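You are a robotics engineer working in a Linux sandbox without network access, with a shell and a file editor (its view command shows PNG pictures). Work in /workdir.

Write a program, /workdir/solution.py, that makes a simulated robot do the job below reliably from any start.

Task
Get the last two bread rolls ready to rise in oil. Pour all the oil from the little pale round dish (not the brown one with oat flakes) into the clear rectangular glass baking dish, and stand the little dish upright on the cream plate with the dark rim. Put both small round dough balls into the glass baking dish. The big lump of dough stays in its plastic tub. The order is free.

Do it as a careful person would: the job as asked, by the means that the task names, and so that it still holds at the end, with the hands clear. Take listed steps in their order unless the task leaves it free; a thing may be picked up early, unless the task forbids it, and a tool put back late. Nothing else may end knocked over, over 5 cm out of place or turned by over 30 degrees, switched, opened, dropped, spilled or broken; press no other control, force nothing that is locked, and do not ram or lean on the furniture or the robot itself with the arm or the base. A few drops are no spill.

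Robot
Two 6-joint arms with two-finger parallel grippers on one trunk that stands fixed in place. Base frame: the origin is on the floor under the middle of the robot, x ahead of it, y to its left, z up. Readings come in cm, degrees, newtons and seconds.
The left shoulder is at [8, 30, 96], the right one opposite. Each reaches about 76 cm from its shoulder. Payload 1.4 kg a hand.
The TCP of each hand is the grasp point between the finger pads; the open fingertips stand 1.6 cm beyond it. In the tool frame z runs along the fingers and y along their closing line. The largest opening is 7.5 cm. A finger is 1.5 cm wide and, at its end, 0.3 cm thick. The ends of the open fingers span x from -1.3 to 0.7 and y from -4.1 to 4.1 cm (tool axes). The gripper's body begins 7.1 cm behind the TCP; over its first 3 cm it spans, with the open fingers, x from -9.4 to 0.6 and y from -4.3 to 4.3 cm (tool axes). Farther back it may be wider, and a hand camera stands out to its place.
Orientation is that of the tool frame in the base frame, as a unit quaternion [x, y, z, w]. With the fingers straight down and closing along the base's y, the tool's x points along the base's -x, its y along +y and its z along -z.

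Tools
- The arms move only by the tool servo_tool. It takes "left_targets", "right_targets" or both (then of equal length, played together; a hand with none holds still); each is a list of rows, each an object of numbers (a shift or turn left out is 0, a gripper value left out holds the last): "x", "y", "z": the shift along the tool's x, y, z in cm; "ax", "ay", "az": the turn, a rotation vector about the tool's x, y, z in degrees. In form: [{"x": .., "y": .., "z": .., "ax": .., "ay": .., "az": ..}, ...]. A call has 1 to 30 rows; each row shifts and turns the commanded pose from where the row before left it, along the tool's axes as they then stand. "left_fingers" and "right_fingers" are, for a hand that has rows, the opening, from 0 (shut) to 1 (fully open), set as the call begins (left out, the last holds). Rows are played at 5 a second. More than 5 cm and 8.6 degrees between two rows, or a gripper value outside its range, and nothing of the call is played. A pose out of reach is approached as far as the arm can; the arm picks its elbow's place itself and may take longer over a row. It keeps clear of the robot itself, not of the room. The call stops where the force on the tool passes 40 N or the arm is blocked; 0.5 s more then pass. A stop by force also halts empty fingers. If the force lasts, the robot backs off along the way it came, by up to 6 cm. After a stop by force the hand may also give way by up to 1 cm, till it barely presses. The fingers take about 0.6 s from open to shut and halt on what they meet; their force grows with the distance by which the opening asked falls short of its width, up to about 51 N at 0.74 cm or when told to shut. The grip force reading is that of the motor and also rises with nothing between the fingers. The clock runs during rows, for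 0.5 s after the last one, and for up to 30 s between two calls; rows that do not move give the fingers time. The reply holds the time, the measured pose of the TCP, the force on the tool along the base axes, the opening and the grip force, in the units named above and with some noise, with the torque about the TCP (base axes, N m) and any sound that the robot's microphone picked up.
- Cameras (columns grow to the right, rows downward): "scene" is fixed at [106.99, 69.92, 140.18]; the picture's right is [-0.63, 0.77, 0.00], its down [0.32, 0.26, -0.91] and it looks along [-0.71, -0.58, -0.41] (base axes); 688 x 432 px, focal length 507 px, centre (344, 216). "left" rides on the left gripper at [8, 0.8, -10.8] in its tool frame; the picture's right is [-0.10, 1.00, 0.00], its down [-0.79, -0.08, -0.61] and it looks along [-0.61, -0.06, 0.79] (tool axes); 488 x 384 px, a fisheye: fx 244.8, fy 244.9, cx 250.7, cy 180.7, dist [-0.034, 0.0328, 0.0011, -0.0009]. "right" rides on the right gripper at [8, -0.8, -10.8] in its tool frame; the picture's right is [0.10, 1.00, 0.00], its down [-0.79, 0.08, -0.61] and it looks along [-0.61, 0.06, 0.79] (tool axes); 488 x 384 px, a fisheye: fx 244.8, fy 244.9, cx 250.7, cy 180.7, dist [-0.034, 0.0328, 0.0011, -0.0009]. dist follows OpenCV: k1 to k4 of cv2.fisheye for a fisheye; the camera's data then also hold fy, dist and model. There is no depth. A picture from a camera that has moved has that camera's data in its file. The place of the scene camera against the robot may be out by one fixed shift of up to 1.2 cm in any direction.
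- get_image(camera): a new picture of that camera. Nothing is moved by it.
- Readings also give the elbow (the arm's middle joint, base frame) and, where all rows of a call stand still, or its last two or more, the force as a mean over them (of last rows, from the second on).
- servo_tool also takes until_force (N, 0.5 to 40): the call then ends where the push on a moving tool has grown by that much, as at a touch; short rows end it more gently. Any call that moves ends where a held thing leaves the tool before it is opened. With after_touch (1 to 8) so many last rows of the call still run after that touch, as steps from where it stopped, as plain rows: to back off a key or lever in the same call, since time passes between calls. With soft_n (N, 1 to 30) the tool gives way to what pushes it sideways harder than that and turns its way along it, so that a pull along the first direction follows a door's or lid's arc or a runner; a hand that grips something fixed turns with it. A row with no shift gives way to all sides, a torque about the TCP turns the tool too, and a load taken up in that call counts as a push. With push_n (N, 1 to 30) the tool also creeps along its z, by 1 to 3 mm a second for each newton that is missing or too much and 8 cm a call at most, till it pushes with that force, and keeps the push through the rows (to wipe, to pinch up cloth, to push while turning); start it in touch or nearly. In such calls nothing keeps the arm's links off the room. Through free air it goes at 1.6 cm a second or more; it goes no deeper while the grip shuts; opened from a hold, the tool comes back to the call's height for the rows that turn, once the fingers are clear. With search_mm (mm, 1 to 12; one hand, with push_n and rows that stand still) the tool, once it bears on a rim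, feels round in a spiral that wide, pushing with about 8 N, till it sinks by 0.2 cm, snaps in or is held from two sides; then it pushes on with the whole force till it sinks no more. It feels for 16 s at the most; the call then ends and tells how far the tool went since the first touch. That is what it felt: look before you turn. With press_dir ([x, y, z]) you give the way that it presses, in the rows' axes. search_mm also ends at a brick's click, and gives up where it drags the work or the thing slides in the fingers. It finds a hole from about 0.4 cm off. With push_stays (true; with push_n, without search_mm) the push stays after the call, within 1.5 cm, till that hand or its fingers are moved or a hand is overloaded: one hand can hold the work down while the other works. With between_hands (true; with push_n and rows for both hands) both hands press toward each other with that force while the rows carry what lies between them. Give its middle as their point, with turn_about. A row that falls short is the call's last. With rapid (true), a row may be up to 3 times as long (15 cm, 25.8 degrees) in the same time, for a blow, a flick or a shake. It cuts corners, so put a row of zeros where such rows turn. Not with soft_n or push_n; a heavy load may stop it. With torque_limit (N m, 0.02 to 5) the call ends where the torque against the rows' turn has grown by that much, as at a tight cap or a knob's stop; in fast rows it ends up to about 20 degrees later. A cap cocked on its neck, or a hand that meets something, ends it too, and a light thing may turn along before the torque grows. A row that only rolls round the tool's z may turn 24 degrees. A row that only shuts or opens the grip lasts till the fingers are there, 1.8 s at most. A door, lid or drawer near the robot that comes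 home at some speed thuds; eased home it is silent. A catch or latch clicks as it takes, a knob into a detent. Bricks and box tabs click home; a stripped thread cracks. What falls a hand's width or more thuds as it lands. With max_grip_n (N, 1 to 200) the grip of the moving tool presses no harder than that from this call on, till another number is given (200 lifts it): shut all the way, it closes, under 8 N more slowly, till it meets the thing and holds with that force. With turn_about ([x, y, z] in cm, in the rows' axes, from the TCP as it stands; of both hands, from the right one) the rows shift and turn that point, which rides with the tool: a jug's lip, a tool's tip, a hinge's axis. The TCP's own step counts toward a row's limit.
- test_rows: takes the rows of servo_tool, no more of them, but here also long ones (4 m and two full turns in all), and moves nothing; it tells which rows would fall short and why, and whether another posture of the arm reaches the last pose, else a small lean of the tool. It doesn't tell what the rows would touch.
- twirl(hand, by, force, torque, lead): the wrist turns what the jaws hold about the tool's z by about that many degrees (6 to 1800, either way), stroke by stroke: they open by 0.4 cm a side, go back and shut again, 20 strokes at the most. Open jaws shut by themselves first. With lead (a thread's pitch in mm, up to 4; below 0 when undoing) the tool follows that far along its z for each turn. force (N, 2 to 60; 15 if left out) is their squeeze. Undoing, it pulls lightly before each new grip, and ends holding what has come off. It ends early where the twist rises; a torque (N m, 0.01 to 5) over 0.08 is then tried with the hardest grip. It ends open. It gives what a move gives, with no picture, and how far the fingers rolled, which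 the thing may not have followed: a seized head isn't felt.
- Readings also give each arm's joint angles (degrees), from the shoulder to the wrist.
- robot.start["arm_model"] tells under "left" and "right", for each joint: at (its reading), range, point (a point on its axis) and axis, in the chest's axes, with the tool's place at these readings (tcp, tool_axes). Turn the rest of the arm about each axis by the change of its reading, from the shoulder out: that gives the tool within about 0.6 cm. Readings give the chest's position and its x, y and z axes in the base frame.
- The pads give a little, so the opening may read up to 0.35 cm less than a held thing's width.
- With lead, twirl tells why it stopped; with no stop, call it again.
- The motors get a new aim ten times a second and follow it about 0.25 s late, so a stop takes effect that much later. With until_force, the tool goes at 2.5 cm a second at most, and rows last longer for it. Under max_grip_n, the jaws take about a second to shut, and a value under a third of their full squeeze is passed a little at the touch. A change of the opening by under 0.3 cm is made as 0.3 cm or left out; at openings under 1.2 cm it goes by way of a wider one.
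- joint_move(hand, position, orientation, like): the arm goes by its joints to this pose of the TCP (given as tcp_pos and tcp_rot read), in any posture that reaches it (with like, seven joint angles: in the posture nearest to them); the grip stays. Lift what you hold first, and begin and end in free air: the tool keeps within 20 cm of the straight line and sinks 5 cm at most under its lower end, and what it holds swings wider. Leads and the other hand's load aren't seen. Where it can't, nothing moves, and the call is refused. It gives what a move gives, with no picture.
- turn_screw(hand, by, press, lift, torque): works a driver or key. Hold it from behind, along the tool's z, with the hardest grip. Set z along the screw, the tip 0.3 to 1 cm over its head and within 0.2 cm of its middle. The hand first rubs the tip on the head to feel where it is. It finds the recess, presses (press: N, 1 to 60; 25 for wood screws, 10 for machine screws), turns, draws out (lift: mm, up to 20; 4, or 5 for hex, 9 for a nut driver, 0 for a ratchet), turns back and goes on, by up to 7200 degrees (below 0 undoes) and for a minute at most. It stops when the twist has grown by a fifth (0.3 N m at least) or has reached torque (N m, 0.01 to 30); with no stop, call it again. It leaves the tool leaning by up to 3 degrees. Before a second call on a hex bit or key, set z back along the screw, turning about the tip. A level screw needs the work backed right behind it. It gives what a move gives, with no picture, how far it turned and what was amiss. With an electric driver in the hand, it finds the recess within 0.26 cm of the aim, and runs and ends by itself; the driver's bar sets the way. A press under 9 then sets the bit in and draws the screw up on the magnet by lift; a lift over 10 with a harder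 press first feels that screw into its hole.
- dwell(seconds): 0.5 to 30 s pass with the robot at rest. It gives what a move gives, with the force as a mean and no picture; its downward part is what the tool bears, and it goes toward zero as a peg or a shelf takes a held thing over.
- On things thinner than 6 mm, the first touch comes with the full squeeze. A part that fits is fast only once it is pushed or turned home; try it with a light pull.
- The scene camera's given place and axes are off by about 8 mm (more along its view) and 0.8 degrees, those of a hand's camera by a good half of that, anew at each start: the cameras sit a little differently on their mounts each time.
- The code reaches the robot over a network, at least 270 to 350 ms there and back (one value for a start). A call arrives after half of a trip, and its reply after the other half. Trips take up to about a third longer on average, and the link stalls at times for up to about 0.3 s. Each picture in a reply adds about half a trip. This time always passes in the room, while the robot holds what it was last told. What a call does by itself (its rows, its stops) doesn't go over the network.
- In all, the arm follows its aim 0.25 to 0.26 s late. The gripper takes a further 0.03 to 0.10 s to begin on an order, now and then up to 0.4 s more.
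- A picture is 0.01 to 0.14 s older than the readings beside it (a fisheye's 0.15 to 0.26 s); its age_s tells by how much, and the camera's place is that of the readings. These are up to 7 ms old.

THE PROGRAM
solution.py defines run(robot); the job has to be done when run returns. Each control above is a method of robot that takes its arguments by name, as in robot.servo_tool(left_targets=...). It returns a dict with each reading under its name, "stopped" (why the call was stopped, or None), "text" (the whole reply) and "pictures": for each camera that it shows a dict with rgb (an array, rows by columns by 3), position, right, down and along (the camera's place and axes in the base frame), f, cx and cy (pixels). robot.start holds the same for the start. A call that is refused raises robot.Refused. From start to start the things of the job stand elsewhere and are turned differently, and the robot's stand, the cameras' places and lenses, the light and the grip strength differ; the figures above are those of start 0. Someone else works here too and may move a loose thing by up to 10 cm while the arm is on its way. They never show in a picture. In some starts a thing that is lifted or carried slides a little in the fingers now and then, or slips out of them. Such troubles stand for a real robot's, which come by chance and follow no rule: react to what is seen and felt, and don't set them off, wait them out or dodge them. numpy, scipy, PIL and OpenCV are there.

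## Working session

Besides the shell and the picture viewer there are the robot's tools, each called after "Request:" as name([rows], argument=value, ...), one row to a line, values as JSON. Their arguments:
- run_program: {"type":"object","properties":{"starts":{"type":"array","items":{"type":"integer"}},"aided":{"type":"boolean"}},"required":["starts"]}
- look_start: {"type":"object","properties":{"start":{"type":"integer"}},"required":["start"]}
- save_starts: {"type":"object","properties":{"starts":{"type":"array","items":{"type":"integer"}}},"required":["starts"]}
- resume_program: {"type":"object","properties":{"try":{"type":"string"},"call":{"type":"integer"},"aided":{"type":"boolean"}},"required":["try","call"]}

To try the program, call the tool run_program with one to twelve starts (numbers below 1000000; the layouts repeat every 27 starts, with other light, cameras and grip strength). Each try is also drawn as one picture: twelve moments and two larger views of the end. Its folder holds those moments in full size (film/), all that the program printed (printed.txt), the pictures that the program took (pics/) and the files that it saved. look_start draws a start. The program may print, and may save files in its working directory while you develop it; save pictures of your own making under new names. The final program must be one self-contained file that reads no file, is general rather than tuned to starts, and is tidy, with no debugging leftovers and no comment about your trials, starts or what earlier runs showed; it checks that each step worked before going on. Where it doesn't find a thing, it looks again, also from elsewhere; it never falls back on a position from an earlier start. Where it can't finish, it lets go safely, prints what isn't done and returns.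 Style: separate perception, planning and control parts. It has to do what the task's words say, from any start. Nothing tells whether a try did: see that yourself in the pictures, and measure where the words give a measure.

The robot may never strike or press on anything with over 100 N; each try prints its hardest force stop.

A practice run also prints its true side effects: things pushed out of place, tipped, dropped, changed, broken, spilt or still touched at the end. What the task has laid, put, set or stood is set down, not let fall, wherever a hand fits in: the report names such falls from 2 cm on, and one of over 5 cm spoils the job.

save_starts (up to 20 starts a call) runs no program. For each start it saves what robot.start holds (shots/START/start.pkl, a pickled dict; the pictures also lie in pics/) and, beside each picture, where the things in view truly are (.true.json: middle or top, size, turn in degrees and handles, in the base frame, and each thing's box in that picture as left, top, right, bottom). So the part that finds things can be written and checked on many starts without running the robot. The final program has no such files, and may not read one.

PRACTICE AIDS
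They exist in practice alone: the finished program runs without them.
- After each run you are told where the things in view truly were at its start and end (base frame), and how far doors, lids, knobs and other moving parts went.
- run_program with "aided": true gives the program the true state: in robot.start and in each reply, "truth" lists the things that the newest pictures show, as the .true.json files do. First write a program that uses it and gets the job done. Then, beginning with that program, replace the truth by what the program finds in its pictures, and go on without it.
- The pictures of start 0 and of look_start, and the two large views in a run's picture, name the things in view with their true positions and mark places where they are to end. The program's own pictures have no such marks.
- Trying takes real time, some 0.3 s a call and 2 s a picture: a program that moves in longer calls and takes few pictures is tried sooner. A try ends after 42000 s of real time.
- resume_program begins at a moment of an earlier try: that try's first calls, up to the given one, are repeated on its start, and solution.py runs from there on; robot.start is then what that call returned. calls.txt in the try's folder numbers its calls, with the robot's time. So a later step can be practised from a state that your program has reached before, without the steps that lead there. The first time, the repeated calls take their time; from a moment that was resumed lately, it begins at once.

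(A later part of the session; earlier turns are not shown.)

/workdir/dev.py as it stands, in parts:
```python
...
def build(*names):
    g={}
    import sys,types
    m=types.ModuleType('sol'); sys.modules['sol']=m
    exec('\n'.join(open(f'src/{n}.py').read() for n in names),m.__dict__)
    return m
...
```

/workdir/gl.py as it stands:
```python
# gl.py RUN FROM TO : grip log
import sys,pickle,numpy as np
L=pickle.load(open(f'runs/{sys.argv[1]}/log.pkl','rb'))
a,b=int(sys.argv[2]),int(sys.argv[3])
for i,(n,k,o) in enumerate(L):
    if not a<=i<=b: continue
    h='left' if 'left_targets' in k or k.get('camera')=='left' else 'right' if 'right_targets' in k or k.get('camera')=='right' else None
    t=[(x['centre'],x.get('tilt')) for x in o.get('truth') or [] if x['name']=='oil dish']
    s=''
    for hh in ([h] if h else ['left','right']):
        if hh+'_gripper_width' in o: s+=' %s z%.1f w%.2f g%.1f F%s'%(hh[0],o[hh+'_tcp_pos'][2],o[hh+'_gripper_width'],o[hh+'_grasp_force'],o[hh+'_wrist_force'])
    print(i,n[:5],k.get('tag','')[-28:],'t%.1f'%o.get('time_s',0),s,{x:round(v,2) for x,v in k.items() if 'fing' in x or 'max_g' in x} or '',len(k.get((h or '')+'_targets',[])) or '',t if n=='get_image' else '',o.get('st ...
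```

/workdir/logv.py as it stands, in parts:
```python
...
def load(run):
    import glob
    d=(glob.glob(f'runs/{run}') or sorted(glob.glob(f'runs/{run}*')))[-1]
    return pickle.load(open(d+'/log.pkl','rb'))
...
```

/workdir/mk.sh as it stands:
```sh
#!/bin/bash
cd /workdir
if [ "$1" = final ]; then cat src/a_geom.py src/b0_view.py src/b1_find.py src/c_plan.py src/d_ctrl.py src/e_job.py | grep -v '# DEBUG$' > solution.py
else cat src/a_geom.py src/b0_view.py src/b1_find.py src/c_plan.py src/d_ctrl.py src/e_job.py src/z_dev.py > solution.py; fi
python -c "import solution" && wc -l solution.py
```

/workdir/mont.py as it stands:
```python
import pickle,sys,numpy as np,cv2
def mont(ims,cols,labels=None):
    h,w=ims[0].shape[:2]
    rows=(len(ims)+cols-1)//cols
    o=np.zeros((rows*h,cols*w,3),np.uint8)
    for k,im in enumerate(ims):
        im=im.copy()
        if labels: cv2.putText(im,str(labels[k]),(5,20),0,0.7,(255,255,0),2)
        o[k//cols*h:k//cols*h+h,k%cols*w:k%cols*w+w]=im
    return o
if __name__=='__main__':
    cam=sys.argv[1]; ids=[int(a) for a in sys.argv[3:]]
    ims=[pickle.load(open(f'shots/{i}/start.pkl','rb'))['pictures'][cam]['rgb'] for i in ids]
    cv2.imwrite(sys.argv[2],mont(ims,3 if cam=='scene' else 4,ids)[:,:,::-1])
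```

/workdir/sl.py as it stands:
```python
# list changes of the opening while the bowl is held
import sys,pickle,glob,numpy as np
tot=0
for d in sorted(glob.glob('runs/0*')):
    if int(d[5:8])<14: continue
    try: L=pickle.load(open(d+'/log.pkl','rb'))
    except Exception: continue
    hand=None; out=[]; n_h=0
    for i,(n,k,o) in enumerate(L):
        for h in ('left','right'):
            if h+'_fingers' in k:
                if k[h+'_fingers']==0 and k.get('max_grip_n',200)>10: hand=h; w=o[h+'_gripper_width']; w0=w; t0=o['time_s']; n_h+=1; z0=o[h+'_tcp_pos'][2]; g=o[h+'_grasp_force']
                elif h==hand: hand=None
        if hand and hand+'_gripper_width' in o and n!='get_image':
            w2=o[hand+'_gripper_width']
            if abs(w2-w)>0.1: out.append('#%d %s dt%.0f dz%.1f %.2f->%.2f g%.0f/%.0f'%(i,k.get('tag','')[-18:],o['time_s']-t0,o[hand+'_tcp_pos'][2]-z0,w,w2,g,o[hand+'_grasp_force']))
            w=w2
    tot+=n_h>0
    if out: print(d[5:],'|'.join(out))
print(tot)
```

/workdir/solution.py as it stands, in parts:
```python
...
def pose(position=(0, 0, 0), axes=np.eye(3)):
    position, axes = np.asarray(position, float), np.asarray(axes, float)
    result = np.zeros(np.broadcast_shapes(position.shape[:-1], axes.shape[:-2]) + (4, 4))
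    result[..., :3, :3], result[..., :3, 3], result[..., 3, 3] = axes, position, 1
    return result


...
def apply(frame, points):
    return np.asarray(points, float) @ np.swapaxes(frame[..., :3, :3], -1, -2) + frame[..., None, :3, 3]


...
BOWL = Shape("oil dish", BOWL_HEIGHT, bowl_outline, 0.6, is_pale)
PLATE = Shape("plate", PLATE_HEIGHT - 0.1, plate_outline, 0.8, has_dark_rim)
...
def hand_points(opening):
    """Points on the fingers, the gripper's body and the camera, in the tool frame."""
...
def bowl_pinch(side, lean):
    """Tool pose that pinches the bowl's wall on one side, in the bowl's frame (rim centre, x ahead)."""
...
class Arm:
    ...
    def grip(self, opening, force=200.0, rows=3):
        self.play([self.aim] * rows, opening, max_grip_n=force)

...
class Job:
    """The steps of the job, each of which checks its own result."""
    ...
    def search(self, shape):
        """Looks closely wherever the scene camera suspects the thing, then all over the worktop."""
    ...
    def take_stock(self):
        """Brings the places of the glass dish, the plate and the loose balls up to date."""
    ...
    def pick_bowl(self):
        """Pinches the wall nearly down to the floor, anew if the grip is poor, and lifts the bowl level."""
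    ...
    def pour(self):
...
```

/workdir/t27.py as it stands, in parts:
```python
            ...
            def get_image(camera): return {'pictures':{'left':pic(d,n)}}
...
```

```bash
cd /workdir; cat src/b1_find.py
```

```text
BOWL_PROFILE = np.array([[BOWL_RADIUS, 0], [4.0, -1], [3.35, -2], [2.72, -2.6], [2.2, -BOWL_HEIGHT]])
BALL_PROFILE = np.array([[BALL_RADIUS * np.cos(a), BALL_MIDDLE * np.sin(a)] for a in np.linspace(-1.4, 1.4, 15)])
# Dough keeps the shape that the fingers gave it.
OBLONGS = [spin(turn) @ np.diag([1.08, 0.72, 1.2]) @ spin(-turn) for turn in (0, 45, 90, 135)]


def mirrored(quarter, count):
    segments = segments_of(resampled(np.pad(quarter, ((0, 0), (0, 1))), count))
    return np.concatenate([segments * [x, y, 1] for x in (-1, 1) for y in (-1, 1)])


def glass_outline(eye=None):
    rim = np.array([[16.1, 0], [16.1, 7.3], [15.6, 9.1], [14.3, 10.4], [12.5, 10.9], [0, 10.9]])
    flange = np.array([[19.7, 0], [19.5, 4], [18.6, 7.5], [17.2, 10], [15.2, 11.4], [12.5, 11.8], [0, 11.8]])
    return np.concatenate([mirrored(rim, 12), mirrored(flange, 14)])


def bowl_outline(eye):
    toward = np.degrees(np.arctan2(eye[1], eye[0]))
    near_lip = arc(BOWL_RADIUS - BOWL_WALL, 0, toward - 70, toward + 70, 20)
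    return np.concatenate([silhouette(BOWL_PROFILE, eye, 56), near_lip])


def plate_outline(eye=None):
    return np.concatenate([arc(8.15, 0), arc(PLATE_RADIUS, 0, count=24)])


def ball_outline(eye):
    return silhouette(BALL_PROFILE, eye, 40)


def squeezed_ball_outline(eye):
    return silhouette(BALL_PROFILE * [0.86, 1.15], eye, 40)


def inner_points(view, frame, profile, parts):
    edge = silhouette(profile, view.eye_in(frame), 40)[:, 0]
    return apply(frame, np.concatenate([edge.mean(0) + part * (edge - edge.mean(0)) for part in parts]))


def inner_colours(view, frame, profile):
    return view.colours(inner_points(view, frame, profile, (0.3, 0.55, 0.8)))


def is_pale(view, frame):
    lightness, chroma, _ = inner_colours(view, frame, BOWL_PROFILE)
    return np.median(lightness) > 0.3 and chroma < 9


def has_dark_rim(view, frame):
    well, chroma, _ = view.colours(apply(frame, arc(7.0, -0.5)[:, 0]))
    rim = view.colours(apply(frame, arc(8.5, 0)[:, 0]))[0]
    return np.median((well - rim)[well > 0]) > 0.2 and chroma < 9


def is_clear(view, frame):
    """The worktop shows through the glass dish; its lid has the same outline but is blue."""
    _, chroma, hue = view.colours(apply(frame, grid(np.linspace(-12, 12, 7), np.linspace(-7, 7, 5), [0])))
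    return chroma < 7 or hue > 0


def is_dough(view, frame):
    """Dough-coloured, shaded and glinting, unlike the wood or the flat smears in the glass dish."""
    lightness, chroma, hue = inner_colours(view, frame, BALL_PROFILE)
    middle, bright = np.percentile(lightness, [50, 95])
    glint = view.glint(inner_points(view, frame, BALL_PROFILE, np.linspace(0.05, 0.75, 12)))
    return middle > 0.45 and bright > 1.07 * middle and glint > 0.045 * middle and chroma > 9 and 60 < hue < 86


def has_oil(view, frame):
    """Whether the bowl's floor looks greener than the top of its far wall."""
    eye = view.eye_in(frame)
    away = np.degrees(np.arctan2(-eye[1], -eye[0]))
    patches = (np.concatenate([arc(radius, -2.2, count=12) for radius in (0.4, 0.8, 1.2)]),
               arc(3.8, -0.45, away - 70, away + 70))
    floor, wall = (np.median(sample(view.lab, view.project(apply(frame, patch[:, 0]))), 0) for patch in patches)
    note('oil tint', floor[1] - wall[1] * floor[0] / wall[0])  # DEBUG
    return floor[1] - wall[1] * floor[0] / wall[0] < -2.2


def dough_in_fingers(view):
    _, chroma, hue = inner_colours(view, view.tool @ pose([0.3, 0, 1.2], 0.45 * np.eye(3)), BALL_PROFILE)
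    note('dough in fingers', chroma, hue)  # DEBUG
    return chroma > 12.5 and 62 < hue < 90


@dataclass(frozen=True, eq=False)
class Shape:
    """What a thing looks like, and how far its turn, size, tilt and roundness may be from a first guess."""
    name: str
    height: float
    outline: object
    step: float
    coloured: object = lambda view, frame: True
    turn: float = 0.0
    size: float = 0.0
    tilt: float = 3.0
    stretch: float = 0.0
    dented: object = None


GLASS = Shape("glass dish", GLASS_HEIGHT - 0.2, glass_outline, 1.5, is_clear, turn=4.0)
BOWL = Shape("oil dish", BOWL_HEIGHT, bowl_outline, 0.6, is_pale)
PLATE = Shape("plate", PLATE_HEIGHT - 0.1, plate_outline, 0.8, has_dark_rim)
BALL = Shape("dough ball", BALL_MIDDLE, ball_outline, 0.5, is_dough, size=0.05, tilt=0.3, dented=squeezed_ball_outline)
CLEAR_MATCH, GOOD_MATCH, FAINT_MATCH = 0.55, 0.48, 0.37


@dataclass
class Sighting:
    """A thing's place (x, y, turn), and the map from the room to the looking arm's readings."""
    place: np.ndarray
    to_readings: np.ndarray
    frame: np.ndarray
    match: float


def candidates(view, shape, area, count):
    """The best few places and turns for the shape on a grid over the area."""
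    (x0, y0), (x1, y1) = area
    levels = np.arange(-2.0, 2.1) if view.tool is not None else np.zeros(1)
    places = grid(np.arange(x0, x1, shape.step), np.arange(y0, y1, shape.step), WORKTOP + shape.height + levels)
    pixels, eyes = view.project(places), view.frame[:3, 3] - places
    visible = np.all((pixels > 0) & (pixels < view.rgb.shape[1::-1]), 1) & (eyes[:, 2] > 0.5)
    places, eyes = places[visible], eyes[visible]
    if len(places) == 0:
        return []
    reach = np.median(np.linalg.norm(eyes, axis=1))
    slopes = np.radians(np.arange(2.5, 90, 5))
    outlines = np.array([shape.outline(reach * np.array([np.cos(slope), 0, np.sin(slope)]))[::2] for slope in slopes])
    outlines = outlines[np.abs(np.arcsin(unit(eyes)[:, 2:]) - slopes).argmin(1)]
    bearings = np.degrees(np.arctan2(eyes[:, 1], eyes[:, 0]))
    turns = np.arange(-90, 90, 7.5) if shape.turn else [0.0]
    blur = float(np.clip(np.round(0.7 * shape.step * view.focal[0] / reach), 2, 4))

    def match(axes):
        return view.match(placed(pose(places, axes), outlines), blur)

    facing = spin(bearings)
    scores = np.array([match(spin(turn) if shape.turn else facing) for turn in turns])
    best_turn, scores, found = np.take(turns, scores.argmax(0)), scores.max(0), []
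    for form in OBLONGS if shape.dented else ():
        scores = np.maximum(scores, match(facing @ form) - 0.08)
    while len(found) < count and scores.max() > 0.2:
        best = np.argmax(scores)
        found.append(np.append(places[best], best_turn[best]))
        scores[np.linalg.norm(places - places[best], axis=1) < 3.0] = 0
    return found


def refine(view, shape, guess):
    """Fits the shape near the guess, together with the error in a hand's height and tilt."""
    on_hand = view.tool is not None
    pivot = (view.tool if on_hand else view.frame)[:3, 3]
    ray = unit(guess[:3] - view.frame[:3, 3])
    across = unit(np.cross(UP, ray))
    shifts = np.array([ray, across, np.cross(ray, across) if on_hand else np.cross(UP, across)])
    tilt = shape.tilt * on_hand
    slack = np.array([shape.size, 2 * shape.size, tilt, tilt, shape.stretch, shape.stretch, 0.6 * on_hand])

    def frames(values):
        """The shape's poses as the camera sees them, and the errors of the hand that they imply."""
        middles, tilts = guess[:3] + values[:, :3] @ shifts, rot(np.pad(values[:, 6:8], ((0, 0), (0, 1))))
        raised = np.einsum("ni,ni->n", middles - pivot, tilts[:, :, 2]) + pivot[2] - WORKTOP - shape.height
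        scales = np.eye(3) * (1 + values[:, None, [4, 4, 5]])
        scales[:, :2, :2] += np.tensordot(values[:, 8:], [[[1, 0], [0, -1]], [[0, 1], [1, 0]]], 1)
        return pose(middles, tilts @ spin(guess[3] + values[:, 3]) @ scales), tilts, raised

    def score(values, blur):
        poses, _, raised = frames(values)
        doubt = 0.004 * np.square(np.column_stack([values[:, 4:], raised]) / (slack + 1e-4)).sum(1)
        return view.match(placed(poses, outline), blur) - doubt

    values, spread = np.zeros(10), np.array([1.2 * on_hand, 0.6, 0.6, shape.turn, *slack[:-1]])
    for blurs in ((3.0, 2.0), (1.2,)):
        outline = shape.outline(view.eye_in(frames(values[None])[0][0]))
        values, match = climb(score, values, spread, blurs, 80 if on_hand else 40)
        spread = spread / 4
    (frame,), (lean,), (raised,) = frames(values[None])
    to_readings = pose(pivot + raised * UP, lean) @ pose(-pivot)
    return Sighting(np.append((inverse(to_readings) @ frame)[:2, 3], guess[3] + values[3]), to_readings, frame, match)


def best_fit(view, shape, guess):
    sighting = refine(view, shape, guess)
    if shape.dented and sighting.match < 0.7:
        dented = refine(view, replace(shape, outline=shape.dented, stretch=0.1), guess)
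        if dented.match > sighting.match + 0.06:
            return dented
    return sighting


def detect(view, shape, area, count=4, least_match=GOOD_MATCH):
    """All things of this shape and colour in the area, the clearest first."""
    found = []
    sightings = [best_fit(view, shape, guess) for guess in candidates(view, shape, area, count)]
    for sighting in sorted(sightings, key=lambda sighting: -sighting.match):
        new = all(distance(sighting.place, other.place) > 4 for other in found)
        if new and sighting.match > least_match and shape.coloured(view, sighting.frame):
            found.append(sighting)
    note('detect', shape.name, 'scene' if view.tool is None else 'hand', [('%.2f%s' % (s.match, '*' if any(s is f for f in found) else '' if shape.coloured(view, s.frame) else 'c'), s.place.round(1).tolist()) for s in sorted(sightings, key=lambda s: -s.match)[:4]], *([found[0].to_readings[:2, 2] * 57.3, found[0].frame[:3, 3]] if found and view.tool is not None else []))  # DEBUG
    return found


def likeliest(sightings, expected, doubt_per_cm):
    """The clearest sighting, with those far from the expected place marked down; None if there is none."""
    return max(sightings, key=lambda seen: seen.match - doubt_per_cm * distance(seen.place, expected), default=None)


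def pinch_misfit(in_tool):
    """How far a bowl's wall is from lying between the pads (cm), and from lying flat on them (degrees)."""
    tool = inverse(in_tool)
    pad = apply(tool, [PAD])[..., 0, :]
    wall = np.interp(-pad[..., 2], -BOWL_PROFILE[:, 1], BOWL_PROFILE[:, 0]) - BOWL_WALL / 2
    askew = np.cross(unit(pad), tool[..., :3, 1])[..., 2]
    return np.stack([np.linalg.norm(pad[..., :2], axis=-1) - wall, np.degrees(askew)], -1)


def fit_bowl_in_hand(view, in_tool, pinched):
    """The bowl's pose in the tool frame near the given one, and how well it matches."""
    def poses(values):
        return pose(in_tool[:3, 3] + values[:, :3], rot(values[:, 3:] @ tilt_axes) @ in_tool[:3, :3])

    def over_rim(bowls):
        return np.abs(view.eye_in(view.tool @ bowls)[..., 2])

    def score(values, blur):
        bowls = poses(values)
        edge_on = np.maximum(0, min(1.2, over_rim(in_tool)) - over_rim(bowls))
        doubts = np.column_stack([values / slack, edge_on / 0.17, pinched * pinch_misfit(bowls) / (0.08, 3.0)])
        return view.match(placed(view.tool @ bowls, outline), blur) - 0.003 * np.square(doubts).sum(1)

    tilt_axes = np.array([unit(np.cross([0, 1, 0], in_tool[:3, 2])), [0, 1, 0]])
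    values, slack = np.zeros(5), np.array([0.5, 0.5, 0.5, *((5.0, 3.5) if pinched else (2.0, 1.5))])
    for blurs, spread in (((3.0, 2.0), slack), ((1.2,), slack / 4)):
        outline = bowl_outline(view.eye_in(view.tool @ poses(values[None])[0]))
        values, match = climb(score, values, spread, blurs, 80)
    note('bowl in hand %.2f' % match, values)  # DEBUG
    return poses(values[None])[0], match


class Eyes:
    """Takes the pictures and keeps the corrections to the cameras' given places."""

    def __init__(self, robot):
        self.robot, self.mounts = robot, {}
        self.anchors, self.scene_error = {}, pose()
        for hand in HANDS:
            view, tool = View(robot.start["pictures"][hand]), tool_pose(robot.start, hand)
            self.mounts[hand] = inverse(tool) @ view.frame, fit_mount(view, tool, robot.start[hand + "_gripper_width"])

    def look(self, camera):
        view = View(self.robot.get_image(camera=camera)["pictures"][camera])
        if camera == "scene":
            view.frame = view.frame @ self.scene_error
        else:
            given, true = self.mounts[camera]
            view.hand, view.tool = camera, view.frame @ inverse(given)
            view.frame = view.tool @ true
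        return view

    def anchor(self, shape, sighting, hand_view):
        """Corrects the scene camera by a thing whose place a hand's camera has just measured."""
        view, point = self.look("scene"), np.array([*sighting.place[:2], WORKTOP + shape.height])
        given, found = view.frame @ inverse(self.scene_error), []
        for pitch in (0.0,) if self.anchors else np.linspace(-2.4, 2.4, 5):
            view.frame = given @ self.scene_error @ pose(axes=rot([pitch, 0, 0]))
            sightings = detect(view, shape, around(point, 6), 2)
            found += [(seen.match, *view.project(seen.frame[:3, 3])) for seen in sightings]
        if not found or sighting.match < 0.7:
            return
        doubt = 0.03 * np.linalg.norm(hand_view.eye_in(sighting.frame))
        doubt_px = doubt * view.focal[0] / np.linalg.norm(point - given[:3, 3])
        self.anchors[shape, hand_view.hand] = point, max(found)[1:], [doubt_px]
        points, pixels, doubts = map(np.array, zip(*self.anchors.values()))

        def misfit(error):
            moved = apply(view.frame @ inverse(given @ pose(error[:3], rot(error[3:]))), points)
            return np.append(error / [0.8, 0.8, 1.2, 0.8, 0.8, 0.8], (view.project(moved) - pixels) / doubts)

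        error = optimize.least_squares(misfit, np.zeros(6), loss="soft_l1").x
        self.scene_error = pose(error[:3], rot(error[3:]))
        note('scene error', error)  # DEBUG
```

```bash
cd /workdir; cp -r src old/src9; cp solution.py old/final_052.py; cat > t34.py <<'E'
import numpy as np
from scipy.interpolate import PchipInterpolator as P
prof=np.array([[4.2,0],[4.0,-1],[3.35,-2],[2.72,-2.6],[2.2,-3]])
z=np.linspace(0,-3,301); r=P(-prof[:,1],prof[:,0])(-z); o=np.c_[r,z]
t=np.gradient(o,axis=0); t/=np.linalg.norm(t,axis=1)[:,None]; i=o+0.3*np.c_[t[:,1],-t[:,0]]
i[:,0]-=np.interp(-z,[0,2.2],[0.17,0.04])
def gap(b,d):
    b=np.radians(b); n=np.array([np.cos(b),-np.sin(b)]); dn=np.array([-np.sin(b),-np.cos(b)])
    so=(o-i[0])@dn<d; si=(i-i[0])@dn<d
    return (o[so]@n).max()-(i[si]@n).min()
B=np.arange(0,90,.5)
for d in (2.5,2.25,2.0,1.5,1.0):
    g=np.array([gap(b,d) for b in B]); print('depth',d,'min gap %.2f at %.0f'%(g.min(),B[g.argmin()]))
    for a in (14,20,25,30):
        g0=gap(a,d); print('   pads',a,'gap %.2f'%g0,'swing for +0.05/0.15/0.3/0.6:',[B[(B>=a)&(g>g0+e)][0]-a if (g[B>=a]>g0+e).any() else 99 for e in (.05,.15,.3,.6)])
E
python t34.py | sed 's/np.float64//g'; cat ev_plan.py; cat mkoil.sh; grep -n "BOWL_SLOPE\|up_the_wall\|PINCH_\|_PINCH\|PAD\b" src/*.py | cut -c1-170
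```

```text
depth 2.5 min gap 0.70 at 26
   pads 14 gap 1.07 swing for +0.05/0.15/0.3/0.6: [(30.0), (33.0), (37.0), (43.5)]
   pads 20 gap 0.87 swing for +0.05/0.15/0.3/0.6: [(17.5), (21.0), (25.5), (33.0)]
   pads 25 gap 0.72 swing for +0.05/0.15/0.3/0.6: [(5.5), (10.5), (16.0), (25.0)]
   pads 30 gap 0.77 swing for +0.05/0.15/0.3/0.6: [(3.0), (7.5), (12.5), (21.0)]
depth 2.25 min gap 0.65 at 24
   pads 14 gap 0.90 swing for +0.05/0.15/0.3/0.6: [(24.5), (28.0), (32.5), (40.0)]
   pads 20 gap 0.73 swing for +0.05/0.15/0.3/0.6: [(11.0), (16.0), (21.5), (30.0)]
   pads 25 gap 0.68 swing for +0.05/0.15/0.3/0.6: [(3.0), (8.5), (15.0), (23.5)]
   pads 30 gap 0.77 swing for +0.05/0.15/0.3/0.6: [(3.0), (7.5), (12.5), (21.0)]
depth 2.0 min gap 0.61 at 20
   pads 14 gap 0.76 swing for +0.05/0.15/0.3/0.6: [(18.5), (23.0), (28.5), (37.0)]
   pads 20 gap 0.62 swing for +0.05/0.15/0.3/0.6: [(5.0), (10.5), (17.5), (27.0)]
   pads 25 gap 0.68 swing for +0.05/0.15/0.3/0.6: [(3.0), (8.5), (15.0), (24.0)]
   pads 30 gap 0.77 swing for +0.05/0.15/0.3/0.6: [(3.0), (7.5), (12.5), (21.0)]
depth 1.5 min gap 0.53 at 16
   pads 14 gap 0.55 swing for +0.05/0.15/0.3/0.6: [(6.5), (12.5), (20.5), (32.0)]
   pads 20 gap 0.60 swing for +0.05/0.15/0.3/0.6: [(3.5), (9.0), (16.5), (27.5)]
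   pads 25 gap 0.68 swing for +0.05/0.15/0.3/0.6: [(3.0), (8.5), (15.0), (25.5)]
   pads 30 gap 0.77 swing for +0.05/0.15/0.3/0.6: [(3.0), (7.5), (13.0), (23.5)]
depth 1.0 min gap 0.49 at 8
   pads 14 gap 0.52 swing for +0.05/0.15/0.3/0.6: [(4.5), (10.5), (19.0), (34.0)]
   pads 20 gap 0.60 swing for +0.05/0.15/0.3/0.6: [(3.5), (9.0), (17.5), (31.5)]
   pads 25 gap 0.68 swing for +0.05/0.15/0.3/0.6: [(3.0), (8.5), (16.5), (30.0)]
   pads 30 gap 0.77 swing for +0.05/0.15/0.3/0.6: [(3.0), (8.5), (15.5), (28.5)]
from dev import *
import time
S=build('a_geom','c_plan')
lean=float(sys.argv[1]); S.PINCH_LEAN=lean
for i in range(27):
    s,T=shot(i); g=T['glass']
    W=S.World(np.array(T['bowl']['centre'][:2]),np.array(T['plate']['centre'][:2]),np.array([*g['centre'][:2],(g['yaw']+90)%180-90]),[np.array(b['centre'][:2]) for b in T['balls']])
    line='%2d b%s p%s g%s'%(i,W.bowl.round(),W.plate.round(),W.glass.round()); t0=time.time()
    for h in('left','right'):
        K=S.Kinematics(s,h)
        for side in(-1,1):
            a=S.plan_bowl_pick(K,W,side)[1]; b=S.plan_pour(K,W.glass,S.bowl_pinch(side))[1]; c=S.plan_bowl_place(K,W,S.bowl_pinch(side))
            line+=' |%s%+d %4.1f %4.1f %4.1f'%(h[0],side,min(a,9),b,min(c[1],9))
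    print(line,'%.1fs'%(time.time()-t0),flush=True)
#!/bin/bash
# dev build, oil only, with overrides
cd /workdir; ./mk.sh >/dev/null; printf '%s\n' "$@" "Job.do_balls = lambda self: None" >> solution.py; python -c "import solution"
src/a_geom.py:18:BOWL_RADIUS, BOWL_HEIGHT, BOWL_WALL, BOWL_SLOPE = 4.2, 3.0, 0.3, 14.0
src/b0_view.py:125:PAD = np.array([-0.25, 0.0, 0.75])
src/b1_find.py:215:    pad = apply(tool, [PAD])[..., 0, :]
src/c_plan.py:5:PINCH_LEANS, PINCH_DEPTH, PINCH_OPENING = (45.0, 52.0), 2.25, 2.6
src/c_plan.py:117:    slope, lean = np.radians(BOWL_SLOPE), np.radians(lean)
src/c_plan.py:119:    along = -np.cos(lean) * up_the_wall(side) + np.sin(lean) * np.array([1.0, 0, 0])
src/c_plan.py:120:    position = np.array([-0.6, side * (BOWL_RADIUS - BOWL_WALL / 2), 0]) - (PINCH_DEPTH - 1.35) * up_the_wall(side)
src/c_plan.py:128:def up_the_wall(side):
src/c_plan.py:129:    return np.array([0, side * np.sin(np.radians(BOWL_SLOPE)), np.cos(np.radians(BOWL_SLOPE))])
src/c_plan.py:143:    room = clearance(poses, hand_points(PINCH_OPENING), world.glass, None, plate, world.balls)
src/c_plan.py:189:    room = clearance(poses, hand_points(PINCH_OPENING), world.glass, balls=world.balls)
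src/c_plan.py:223:    poses = pose(middle - PAD[0] * axes[:, :, 0], axes)
src/e_aided.py:64:        up = B[:3, :3] @ up_the_wall(side)
src/e_aided.py:65:        A.move(shifted(B @ G, 9 * UP), opening=PINCH_OPENING)
src/e_aided.py:103:    A.grip(PINCH_OPENING)
src/e_aided.py:104:    up = P[:3, :3] @ up_the_wall(side)
src/e_job.py:8:WIDEST_PINCH, SURE_PINCH, SLIPPING_PINCH, EMPTY_PINCH = 1.4, 0.93, 0.8, 0.08
src/e_job.py:134:        options = list(itertools.product(self.arms, (-1, 1), PINCH_LEANS))
src/e_job.py:150:            hover = rim @ shifted(pinch, 6.0 * up_the_wall(side_of(pinch)))
src/e_job.py:151:            self.use(arm).travel(hover, opening=PINCH_OPENING, max_grip_n=200.0)
src/e_job.py:165:            arm.settle(bowl @ shifted(pinch, height * up_the_wall(side_of(pinch))))
src/e_job.py:186:            if SURE_PINCH < arm.opening < WIDEST_PINCH or not tries_left:
src/e_job.py:188:            pinch = shifted(pinch, (0.3 if arm.opening > SURE_PINCH else -0.25) * up_the_wall(side_of(pinch)))
src/e_job.py:189:            arm.grip(PINCH_OPENING, rows=2)
src/e_job.py:195:            if arm.opening < SLIPPING_PINCH and self.regrips < 3:
src/e_job.py:202:        if hold.arm.opening < EMPTY_PINCH:
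src/e_job.py:391:        arm.grip(PINCH_OPENING if hold.shape is BOWL else RELEASE_OPENING, rows=2)
src/e_job.py:394:            away = (arm.pose @ hold.in_tool)[:3, :3] @ up_the_wall(side_of(hold.in_bowl))
```

```bash
cd /workdir; cat dev.py; cat > t35.py <<'E'
from dev import *
S=build('a_geom','c_plan')
for a in (14,25,28,30):
    S.BOWL_SLOPE=a
    for lean in (38,45,52):
        P=S.apply(S.bowl_pinch(1,lean),S.hand_points(2.6)); p=S.hand_points(2.6)
        print(a,lean,'fingers %.2f body %.2f camera %.2f'%tuple(P[m,2].min()+3 for m in (p[:,2]>-7,(p[:,2]<-7)&(p[:,0]<1.5),p[:,0]>1.5)))
E
python t35.py
cat > mkp.sh <<'E'
#!/bin/bash
# dev build that ends after the pour, with overrides
cd /workdir; ./mk.sh >/dev/null; printf '%s\n' "$@" >> solution.py; cat >> solution.py <<'F'
def _run(robot):
    job = Job(robot); w = job.world
    w.plate = job.search(PLATE); w.bowl = job.search(BOWL); job.take_stock()
    try:
        job.pick_bowl(); job.pour()
    except Mishap as m:
        print(m)
F
python -c "import solution"
E
chmod +x mkp.sh; ./mkp.sh
```

```text
import numpy as np,cv2,glob,pickle,sys
np.set_printoptions(precision=2,suppress=True,linewidth=200)
from logv import load
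from tags import tagged
from mont import mont
from data import tdict,shot
def build(*names):
    g={}
    import sys,types
    m=types.ModuleType('sol'); sys.modules['sol']=m
    exec('\n'.join(open(f'src/{n}.py').read() for n in names),m.__dict__)
    return m
def frames(pat,tags=None,cams=None):
    """yields dict per picture with the last readings"""
    for d in sorted(glob.glob(f'runs/{pat}')):
        try: L=pickle.load(open(d+'/log.pkl','rb'))
        except FileNotFoundError: continue
        last=L[0][2]; T={'balls':[]}
        for i,(n,k,o) in enumerate(L):
            if n in('servo_tool','dwell','joint_move'): last=o
            if n!='get_image': continue
            t=tdict(o.get('truth') or [])
            T=dict(T,**{a:b for a,b in t.items() if a!='balls' or len(b)==2})
            for c,p in o['pictures'].items():
                if (tags is None or k.get('tag') in tags) and (cams is None or c in cams):
                    yield dict(run=d[5:],i=i,tag=k.get('tag'),cam=c,pic=p,T=T,read=last,name=d.split('start')[1]+' '+str(k.get('tag'))+' '+c[0])
def tcp(S,f,hand=None):
    from scipy.spatial.transform import Rotation
    h=hand or f['cam']
    return S.pose(f['read'][h+'_tcp_pos'],Rotation.from_quat(f['read'][h+'_tcp_rot']).as_matrix())
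def dots(im,uv,sc=1,col=(0,255,0),off=(0,0)):
    for a,b in (uv-off+0.5)*sc-0.5:
        cv2.line(im,tuple(np.round(a*16).astype(int).tolist()),tuple(np.round((a+(b-a)*0.6)*16).astype(int).tolist()),col,1,cv2.LINE_AA,4)
def crop(rgb,uvs,size=150,sc=3,cols=((0,255,0),(255,0,0),(0,255,255))):
    c=uvs[0].reshape(-1,2); c=(c.min(0)+c.max(0))/2
    o=np.round(c-size/2).astype(int)
    im=cv2.warpAffine(rgb,np.float32([[sc,0,-o[0]*sc+(sc-1)/2],[0,sc,-o[1]*sc+(sc-1)/2]]),(int(size*sc),int(size*sc)),flags=cv2.INTER_CUBIC)
    for uv,col in zip(uvs,cols): dots(im,uv,sc,col,o)
    return im
def show(ims,cols,labels=None,name='a'): cv2.imwrite(f'v/{name}.png',mont(ims,cols,labels)[:,:,::-1])
14 38 fingers 0.28 body 6.01 camera 4.27
14 45 fingers 0.37 body 5.37 camera 2.70
14 52 fingers 0.48 body 4.66 camera 0.86
25 38 fingers 0.14 body 5.05 camera 3.81
25 45 fingers 0.23 body 4.45 camera 2.34
25 52 fingers 0.33 body 3.78 camera 0.63
28 38 fingers 0.12 body 4.77 camera 3.68
28 45 fingers 0.21 body 4.18 camera 2.25
28 52 fingers 0.31 body 3.54 camera 0.58
30 38 fingers 0.12 body 4.58 camera 3.59
30 45 fingers 0.20 body 4.01 camera 2.19
30 52 fingers 0.29 body 3.37 camera 0.55
```

Request:
run_program(starts=[52027,52032,52036], aided=true)

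```text
start 52027: the program ran to its end; ended at 86 s after 38 calls; force stops 0; side effects: oil dish is still touched; picture: runs/053_start52027/film.png
truly, at the start (base frame, cm): oil dish middle [45.1, 0.7, 91.5], turned 170.0 degrees; glass baking dish middle [56.0, 20.0, 92.7], turned 0.0 degrees; side plate middle [62.0, -5.0, 90.9], turned -90.0 degrees; dough ball middle [60.9, 41.1, 91.5]; glass dish top [56.0, 20.0, 90.5], turned 0.0 degrees; dough ball middle [48.0, 40.9, 91.5]; right bench cupboard drawer middle [60.0, -30.0, 77.9], slid to 0.0 (shut 0.0, open 47.5); middle bench cupboard drawer middle [60.0, 30.0, 77.9], slid to 0.0 (shut 0.0, open 47.5)
truly, at the end (base frame, cm): oil dish middle [51.0, 17.6, 98.8], turned 169.0 degrees; glass baking dish middle [56.0, 20.0, 92.7], turned 0.0 degrees; side plate middle [62.0, -5.0, 90.9], turned -90.0 degrees; dough ball middle [60.9, 41.1, 91.5]; glass dish top [56.0, 20.0, 90.5], turned 0.0 degrees; dough ball middle [48.0, 40.9, 91.5]; middle bench cupboard drawer middle [60.0, 30.0, 77.9], slid to 0.0 (shut 0.0, open 47.5); terry towel middle [88.1, 26.2, 90.3], its own corners [[77.1, 58.8, 90.7], [73.5, -1.0, 90.5], [100.4, -5.3, 90.6], [104.1, 54.4, 90.3]], 100% lying open
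truly, parts that move: right bench cupboard drawer slides from 0 (shut) to 475 (open) mm: 0 at the start, 0 to 0 on the way, 0 at the end; middle bench cupboard drawer slides from 0 (shut) to 475 (open) mm: 0 at the start, 0 to 0 on the way, 0 at the end

start 52032: the program ran to its end; ended at 88 s after 41 calls; force stops 0; side effects: oil dish is still touched; picture: runs/053_start52032/film.png
truly, at the start (base frame, cm): oil dish middle [36.1, -14.0, 91.5], turned 47.0 degrees; glass baking dish middle [46.2, 20.5, 92.7], turned 177.0 degrees; side plate middle [57.0, -5.0, 90.9], turned -90.0 degrees; dough ball middle [55.9, 41.1, 91.5]; glass dish top [46.2, 20.5, 90.5], turned 177.0 degrees; dough ball middle [43.0, 40.9, 91.5]; right bench cupboard drawer middle [55.0, -30.0, 77.9], slid to 0.0 (shut 0.0, open 47.5); middle bench cupboard drawer middle [55.0, 30.0, 77.9], slid to 0.0 (shut 0.0, open 47.5)
truly, at the end (base frame, cm): oil dish middle [49.6, 24.2, 99.0], turned 107.0 degrees; glass baking dish middle [46.2, 20.5, 92.7], turned 177.0 degrees; side plate middle [57.0, -5.0, 90.9], turned -90.0 degrees; dough ball middle [55.9, 41.1, 91.5]; glass dish top [46.2, 20.5, 90.5], turned 177.0 degrees; dough ball middle [43.0, 40.9, 91.5]; middle bench cupboard drawer middle [55.0, 30.0, 77.9], slid to 0.0 (shut 0.0, open 47.5); terry towel middle [83.1, 26.2, 90.3], its own corners [[72.1, 58.8, 90.7], [68.5, -1.0, 90.5], [95.4, -5.3, 90.6], [99.1, 54.4, 90.3]], 100% lying open; plastic dough tub middle [86.8, 43.3, 96.3], turned 163.0 degrees
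truly, parts that move: right bench cupboard drawer slides from 0 (shut) to 475 (open) mm: 0 at the start, 0 to 0 on the way, 0 at the end; middle bench cupboard drawer slides from 0 (shut) to 475 (open) mm: 0 at the start, 0 to 0 on the way, 0 at the end

start 52036: the program ran to its end; ended at 79 s after 38 calls; force stops 0; side effects: oil dish is still touched; picture: runs/053_start52036/film.png
truly, at the start (base frame, cm): oil dish middle [40.5, -10.7, 91.5], turned 40.0 degrees; glass baking dish middle [52.5, 14.8, 92.7], turned 178.0 degrees; side plate middle [62.0, -10.0, 90.9], turned -90.0 degrees; dough ball middle [60.9, 36.1, 91.5]; glass dish top [52.5, 14.8, 90.5], turned 178.0 degrees; dough ball middle [48.0, 35.9, 91.5]; right bench cupboard drawer middle [60.0, -35.0, 77.9], slid to 0.0 (shut 0.0, open 47.5); middle bench cupboard drawer middle [60.0, 25.0, 77.9], slid to 0.0 (shut 0.0, open 47.5)
truly, at the end (base frame, cm): oil dish middle [52.7, 13.4, 99.5], turned 58.0 degrees; glass baking dish middle [52.5, 14.8, 92.7], turned 178.0 degrees; side plate middle [62.0, -10.0, 90.9], turned -90.0 degrees; dough ball middle [60.9, 36.1, 91.5]; glass dish top [52.5, 14.8, 90.5], turned 178.0 degrees; dough ball middle [48.0, 35.9, 91.5]; middle bench cupboard drawer middle [60.0, 25.0, 77.9], slid to 0.0 (shut 0.0, open 47.5); terry towel middle [88.1, 21.2, 90.3], its own corners [[77.1, 53.8, 90.7], [73.5, -6.0, 90.5], [100.4, -10.3, 90.6], [104.1, 49.4, 90.3]], 100% lying open
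truly, parts that move: right bench cupboard drawer slides from 0 (shut) to 475 (open) mm: 0 at the start, 0 to 0 on the way, 0 at the end; middle bench cupboard drawer slides from 0 (shut) to 475 (open) mm: 0 at the start, 0 to 0 on the way, 0 at the end
```

```bash
cd /workdir; python sl.py | grep ^053; cat > mkq.sh <<'E'
#!/bin/bash
# experiment: pick the bowl, then ease the jaws
cd /workdir; ./mk.sh >/dev/null; printf '%s\n' "$@" >> solution.py; cat >> solution.py <<'F'
def _run(robot):
    job = Job(robot); w = job.world
    T = {t['name']: t for t in robot.start['truth']}
    w.plate = np.array([*T['side plate']['centre'][:2], 0]); w.bowl = np.array([*T['oil dish']['centre'][:2], 0]); job.take_stock()
    def say(n):
        a = job.hold.arm
        t = [t for t in robot.get_image(camera=a.hand)['truth'] if t['name'] == 'oil dish'][0]
        print(n, 'open %.2f tilt %s in tool %s' % (a.opening, t.get('tilt'), (np.array(t['centre']) - a.pose[:3, 3]) @ a.pose[:3, :3]))
    try:
        job.pick_bowl(); a = job.hold.arm; say('lifted')
        for d in EASE:
            a.grip(a.opening + d, rows=2); say('eased')
            a.grip(0, rows=2); say('shut')
    except Mishap as m:
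        print(m)
F
python -c "import solution"
E
chmod +x mkq.sh; ./mkq.sh "EASE=(0.3,0.3,0.5)" "BOWL_SLOPE=27; SURE_PINCH=0.3; SLIPPING_PINCH=0.2"
```

```text
(no output)
```

Request:
run_program(starts=[52027,52032,52036], aided=true)

```text
start 52027: the program ran to its end; ended at 56 s after 39 calls; force stops 0; side effects: spilled 16 ml or g; something was spilt; picture: runs/054_start52027/film.png
truly, at the start (base frame, cm): oil dish middle [45.1, 0.7, 91.5], turned 170.0 degrees; glass baking dish middle [56.0, 20.0, 92.7], turned 0.0 degrees; side plate middle [62.0, -5.0, 90.9], turned -90.0 degrees; dough ball middle [60.9, 41.1, 91.5]; glass dish top [56.0, 20.0, 90.5], turned 0.0 degrees; dough ball middle [48.0, 40.9, 91.5]; right bench cupboard drawer middle [60.0, -30.0, 77.9], slid to 0.0 (shut 0.0, open 47.5); middle bench cupboard drawer middle [60.0, 30.0, 77.9], slid to 0.0 (shut 0.0, open 47.5)
truly, at the end (base frame, cm): oil dish middle [47.6, -2.0, 91.5], turned -170.0 degrees; glass baking dish middle [56.0, 20.0, 92.7], turned 0.0 degrees; side plate middle [62.0, -5.0, 90.9], turned -90.0 degrees; dough ball middle [60.9, 41.1, 91.5]; glass dish top [56.0, 20.0, 90.5], turned 0.0 degrees; dough ball middle [48.0, 40.9, 91.5]; right bench cupboard drawer middle [60.0, -30.0, 77.9], slid to 0.0 (shut 0.0, open 47.5); middle bench cupboard drawer middle [60.0, 30.0, 77.9], slid to 0.0 (shut 0.0, open 47.5)
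truly, parts that move: right bench cupboard drawer slides from 0 (shut) to 475 (open) mm: 0 at the start, 0 to 0 on the way, 0 at the end; middle bench cupboard drawer slides from 0 (shut) to 475 (open) mm: 0 at the start, 0 to 0 on the way, 0 at the end
lifted open 1.03 tilt 6 in tool [2.06 2.09 1.95]
eased open 1.32 tilt 0 in tool [ 6.59 -4.58  6.98]
shut open 0.00 tilt 0 in tool [ 7.05 -4.83  6.95]
eased open 0.41 tilt 0 in tool [ 7.23 -4.86  7.04]
shut open 0.00 tilt 0 in tool [ 7.28 -4.87  7.04]
eased open 0.59 tilt 0 in tool [ 7.29 -4.89  7.04]
shut open 0.00 tilt 0 in tool [ 7.31 -4.92  7.06]

start 52032: the program ran to its end; ended at 58 s after 42 calls; force stops 0; side effects: spilled 21 ml or g; something was spilt; picture: runs/054_start52032/film.png
truly, at the start (base frame, cm): oil dish middle [36.1, -14.0, 91.5], turned 47.0 degrees; glass baking dish middle [46.2, 20.5, 92.7], turned 177.0 degrees; side plate middle [57.0, -5.0, 90.9], turned -90.0 degrees; dough ball middle [55.9, 41.1, 91.5]; glass dish top [46.2, 20.5, 90.5], turned 177.0 degrees; dough ball middle [43.0, 40.9, 91.5]; right bench cupboard drawer middle [55.0, -30.0, 77.9], slid to 0.0 (shut 0.0, open 47.5); middle bench cupboard drawer middle [55.0, 30.0, 77.9], slid to 0.0 (shut 0.0, open 47.5)
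truly, at the end (base frame, cm): oil dish middle [38.2, -12.8, 91.5], turned 45.0 degrees; glass baking dish middle [46.2, 20.5, 92.7], turned 177.0 degrees; side plate middle [57.0, -5.0, 90.9], turned -90.0 degrees; dough ball middle [55.9, 41.1, 91.5]; glass dish top [46.2, 20.5, 90.5], turned 177.0 degrees; dough ball middle [43.0, 40.9, 91.5]; right bench cupboard drawer middle [55.0, -30.0, 77.9], slid to 0.0 (shut 0.0, open 47.5)
truly, parts that move: right bench cupboard drawer slides from 0 (shut) to 475 (open) mm: 0 at the start, 0 to 0 on the way, 0 at the end; middle bench cupboard drawer slides from 0 (shut) to 475 (open) mm: 0 at the start, 0 to 0 on the way, 0 at the end
lifted open 1.57 tilt 43 in tool [3.49 1.12 4.54]
eased open 1.88 tilt 0 in tool [7.55 4.8  7.46]
shut open 0.00 tilt 0 in tool [7.52 4.88 7.5 ]
eased open 0.40 tilt 0 in tool [7.69 5.05 7.54]
shut open 0.00 tilt 0 in tool [7.66 5.13 7.58]
eased open 0.60 tilt 0 in tool [7.72 5.2  7.57]
shut open 0.00 tilt 0 in tool [7.78 5.26 7.56]

start 52036: the program ran to its end; ended at 51 s after 33 calls; force stops 0; side effects: something was spilt; picture: runs/054_start52036/film.png
truly, at the start (base frame, cm): oil dish middle [40.5, -10.7, 91.5], turned 40.0 degrees; glass baking dish middle [52.5, 14.8, 92.7], turned 178.0 degrees; side plate middle [62.0, -10.0, 90.9], turned -90.0 degrees; dough ball middle [60.9, 36.1, 91.5]; glass dish top [52.5, 14.8, 90.5], turned 178.0 degrees; dough ball middle [48.0, 35.9, 91.5]; right bench cupboard drawer middle [60.0, -35.0, 77.9], slid to 0.0 (shut 0.0, open 47.5); middle bench cupboard drawer middle [60.0, 25.0, 77.9], slid to 0.0 (shut 0.0, open 47.5)
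truly, at the end (base frame, cm): oil dish middle [40.7, -11.3, 91.5], turned 37.0 degrees; glass baking dish middle [52.5, 14.8, 92.7], turned 178.0 degrees; side plate middle [62.0, -10.0, 90.9], turned -90.0 degrees; dough ball middle [60.9, 36.1, 91.5]; glass dish top [52.5, 14.8, 90.5], turned 178.0 degrees; dough ball middle [48.0, 35.9, 91.5]; right bench cupboard drawer middle [60.0, -35.0, 77.9], slid to 0.0 (shut 0.0, open 47.5); middle bench cupboard drawer middle [60.0, 25.0, 77.9], slid to 0.0 (shut 0.0, open 47.5)
truly, parts that move: right bench cupboard drawer slides from 0 (shut) to 475 (open) mm: 0 at the start, 0 to 0 on the way, 0 at the end; middle bench cupboard drawer slides from 0 (shut) to 475 (open) mm: 0 at the start, 0 to 0 on the way, 0 at the end
lifted open 1.04 tilt 1 in tool [ 1.79 -2.45  2.34]
eased open 1.43 tilt 16 in tool [ 2.37 -1.66  3.76]
shut open 0.36 tilt 12 in tool [ 1.69 -2.61  3.41]
eased open 0.74 tilt 0 in tool [5.61 1.31 8.93]
shut open 0.00 tilt 0 in tool [5.77 1.54 8.86]
eased open 0.61 tilt 0 in tool [5.9  1.72 8.83]
shut open 0.00 tilt 0 in tool [5.9  1.74 8.84]
```

```bash
cd /workdir; for s in 52032 52036; do python gl.py 054_start$s 6 28 | cut -c1-170; done; grep "bowl in hand" runs/054_start52032/dbg.txt; cat > sq2.py <<'E'
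# sq2.py out RUN:idx,idx ... zoomed hand pictures from logs
import sys,pickle,cv2,numpy as np
from mont import mont
ims=[];lab=[]
for a in sys.argv[2:]:
    r,ids=a.split(':'); L=pickle.load(open(f'runs/{r}/log.pkl','rb'))
    for i in map(int,ids.split(',')):
        p=list(L[i][2]['pictures'].values())[0]['rgb']
        im=np.clip((p[40:260,120:390]/255.)**0.6*255,0,255).astype(np.uint8)
        ims.append(cv2.resize(im,None,fx=1.8,fy=1.8,interpolation=cv2.INTER_CUBIC)); lab.append(r[-5:]+' '+str(i))
cv2.imwrite(sys.argv[1],mont(ims,3,lab)[:,:,::-1])
E
```

```text
6 get_i pick_bowl.hover_over_bowl t0.0    [([36.1, -14.0, 91.5], 0)] 
7 get_i hover_over_bowl.anchor t0.0    [([36.1, -14.0, 91.5], 0)] 
8 get_i hover_over_bowl.glance t0.0    [([36.1, -14.0, 91.5], 0)] 
9 servo hover_over_bowl.travel t20.9  l z97.4 w2.62 g0.1 F[3.3, -2.1, 0.9] {'max_grip_n': 200.0, 'left_fingers': 0.35} 5  
10 get_i pick_bowl.hover_over_bowl t0.0    [([36.1, -14.0, 91.5], 0)] 
11 get_i hover_over_bowl.anchor t0.0    [([36.1, -14.0, 91.5], 0)] 
12 get_i hover_over_bowl.glance t0.0    [([36.1, -14.0, 91.5], 0)] 
13 servo lower_onto_wall.settle t25.3  l z96.6 w2.62 g0.0 F[6.5, -5.5, 0.6]  6  
14 servo lower_onto_wall.settle t26.5  l z96.6 w2.62 g0.0 F[2.2, -1.8, -1.3]  2  
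15 servo lower_onto_wall.settle t27.7  l z96.7 w2.62 g0.0 F[-1.9, 1.7, -3.3]  2  
16 get_i pick_bowl.lower_onto_wall t0.0    [([36.1, -14.0, 91.5], 0)] 
17 servo lower_onto_wall.settle t30.3  l z96.0 w2.62 g0.0 F[0.3, -0.1, 2.4]  6  
18 servo lower_onto_wall.settle t31.9  l z94.6 w2.62 g0.0 F[-0.8, 0.3, 1.1]  4  
19 servo lower_onto_wall.settle t33.1  l z94.0 w2.62 g0.1 F[1.5, -0.7, 1.0]  2  
20 get_i pick_bowl.lower_onto_wall t0.0    [([36.0, -14.0, 91.5], 0)] 
21 servo lower_onto_wall.settle t34.9  l z94.0 w2.62 g0.1 F[-3.7, 4.0, 0.7]  2  
22 servo lower_onto_wall.settle t36.1  l z94.0 w2.62 g0.0 F[-3.2, 3.2, 1.7]  2  
23 servo pick_bowl.grip t37.9  l z93.8 w1.03 g58.2 F[-3.7, 2.7, -1.3] {'max_grip_n': 200.0, 'left_fingers': 0.0} 4  
24 get_i pick_bowl.watch_bowl t0.0    [([35.5, -14.0, 91.7], 4)] 
25 servo pick_bowl.settle t40.3  l z94.1 w1.03 g58.4 F[-0.2, 1.1, -3.9]  5  
26 servo pick_bowl.settle t42.1  l z95.8 w1.03 g57.9 F[-0.3, 0.4, -3.0]  5  
27 get_i pick_bowl.watch_bowl t0.0    [([35.7, -13.7, 93.3], 0)] 
28 servo pick_bowl.settle t45.9  l z102.5 w1.57 g58.5 F[-0.4, 0.2, -3.2]  12  
6 get_i hover_over_bowl.anchor t0.0    [([40.5, -10.7, 91.5], 0)] 
7 get_i hover_over_bowl.glance t0.0    [([40.5, -10.7, 91.5], 0)] 
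8 servo lower_onto_wall.settle t20.6  l z95.8 w2.62 g0.1 F[-1.9, 1.6, 0.7]  6  
9 get_i pick_bowl.lower_onto_wall t0.0    [([40.5, -10.7, 91.5], 0)] 
10 servo lower_onto_wall.settle t23.4  l z93.3 w2.62 g0.1 F[-0.1, 0.9, 1.8]  6  
11 get_i pick_bowl.lower_onto_wall t0.0    [([40.5, -10.7, 91.5], 0)] 
12 servo lower_onto_wall.settle t25.3  l z93.0 w2.62 g0.1 F[1.6, -1.2, 3.9]  2  
13 servo pick_bowl.grip t27.2  l z92.9 w1.04 g55.1 F[1.2, 0.0, 1.3] {'max_grip_n': 200.0, 'left_fingers': 0.0} 4  
14 get_i pick_bowl.watch_bowl t0.0    [([40.1, -11.0, 91.8], 8)] 
15 servo pick_bowl.settle t29.8  l z93.1 w1.04 g55.4 F[0.4, -0.3, -4.9]  5  
16 servo pick_bowl.settle t31.6  l z94.4 w1.04 g55.1 F[-0.1, 0.6, -4.5]  5  
17 get_i pick_bowl.watch_bowl t0.0    [([39.9, -10.8, 93.1], 7)] 
18 servo pick_bowl.settle t35.6  l z102.4 w1.04 g55.2 F[-5.5, 6.4, -5.0]  12  
19 servo pick_bowl.settle t37.3  l z101.5 w1.04 g54.7 F[-2.1, 1.4, -1.6]  4  
20 get_i pick_bowl.watch_bowl t0.0    [([40.0, -11.0, 100.2], 1)] 
21 get_i _run_code.say t0.0    [([40.0, -11.0, 100.2], 1)] 
22 servo _run_code.grip t40.3  l z101.5 w1.43 g5.0 F[-0.9, -0.1, -0.1] {'max_grip_n': 200.0, 'left_fingers': 0.18} 2  
23 get_i _run_code.say t0.0    [([40.4, -11.0, 98.5], 16)] 
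24 servo _run_code.grip t42.5  l z101.3 w0.36 g55.0 F[-2.3, 2.8, 0.0] {'max_grip_n': 200.0, 'left_fingers': 0.0} 2  
25 get_i _run_code.say t0.0    [([40.6, -11.4, 99.3], 12)] 
26 servo _run_code.grip t44.5  l z101.3 w0.74 g0.0 F[-2.4, 2.3, -0.9] {'max_grip_n': 200.0, 'left_fingers': 0.09} 2  
27 get_i _run_code.say t0.0    [([40.7, -11.3, 91.5], 0)] 
28 servo _run_code.grip t46.6  l z101.4 w0.00 g37.3 F[-2.4, 1.9, -1.5] {'max_grip_n': 200.0, 'left_fingers': 0.0} 2  
bowl in hand 0.73 [ 0.03 -0.06 -0.19  0.42 -0.09]
bowl in hand 0.60 [0.13 0.06 0.43 0.86 1.92]
bowl in hand 0.58 [-0.03 -0.29 -0.17 -3.79 -1.24]
bowl in hand 0.54 [ 0.11 -0.33 -0.07 -2.97 -0.27]
bowl in hand 0.30 [1.84 0.39 0.6  7.18 6.85]
```

```bash
cd /workdir; python sq2.py v/a.png 054_start52032:20,24,27,29 054_start52036:11,14,20,23,25
```

```text
(no output)
```

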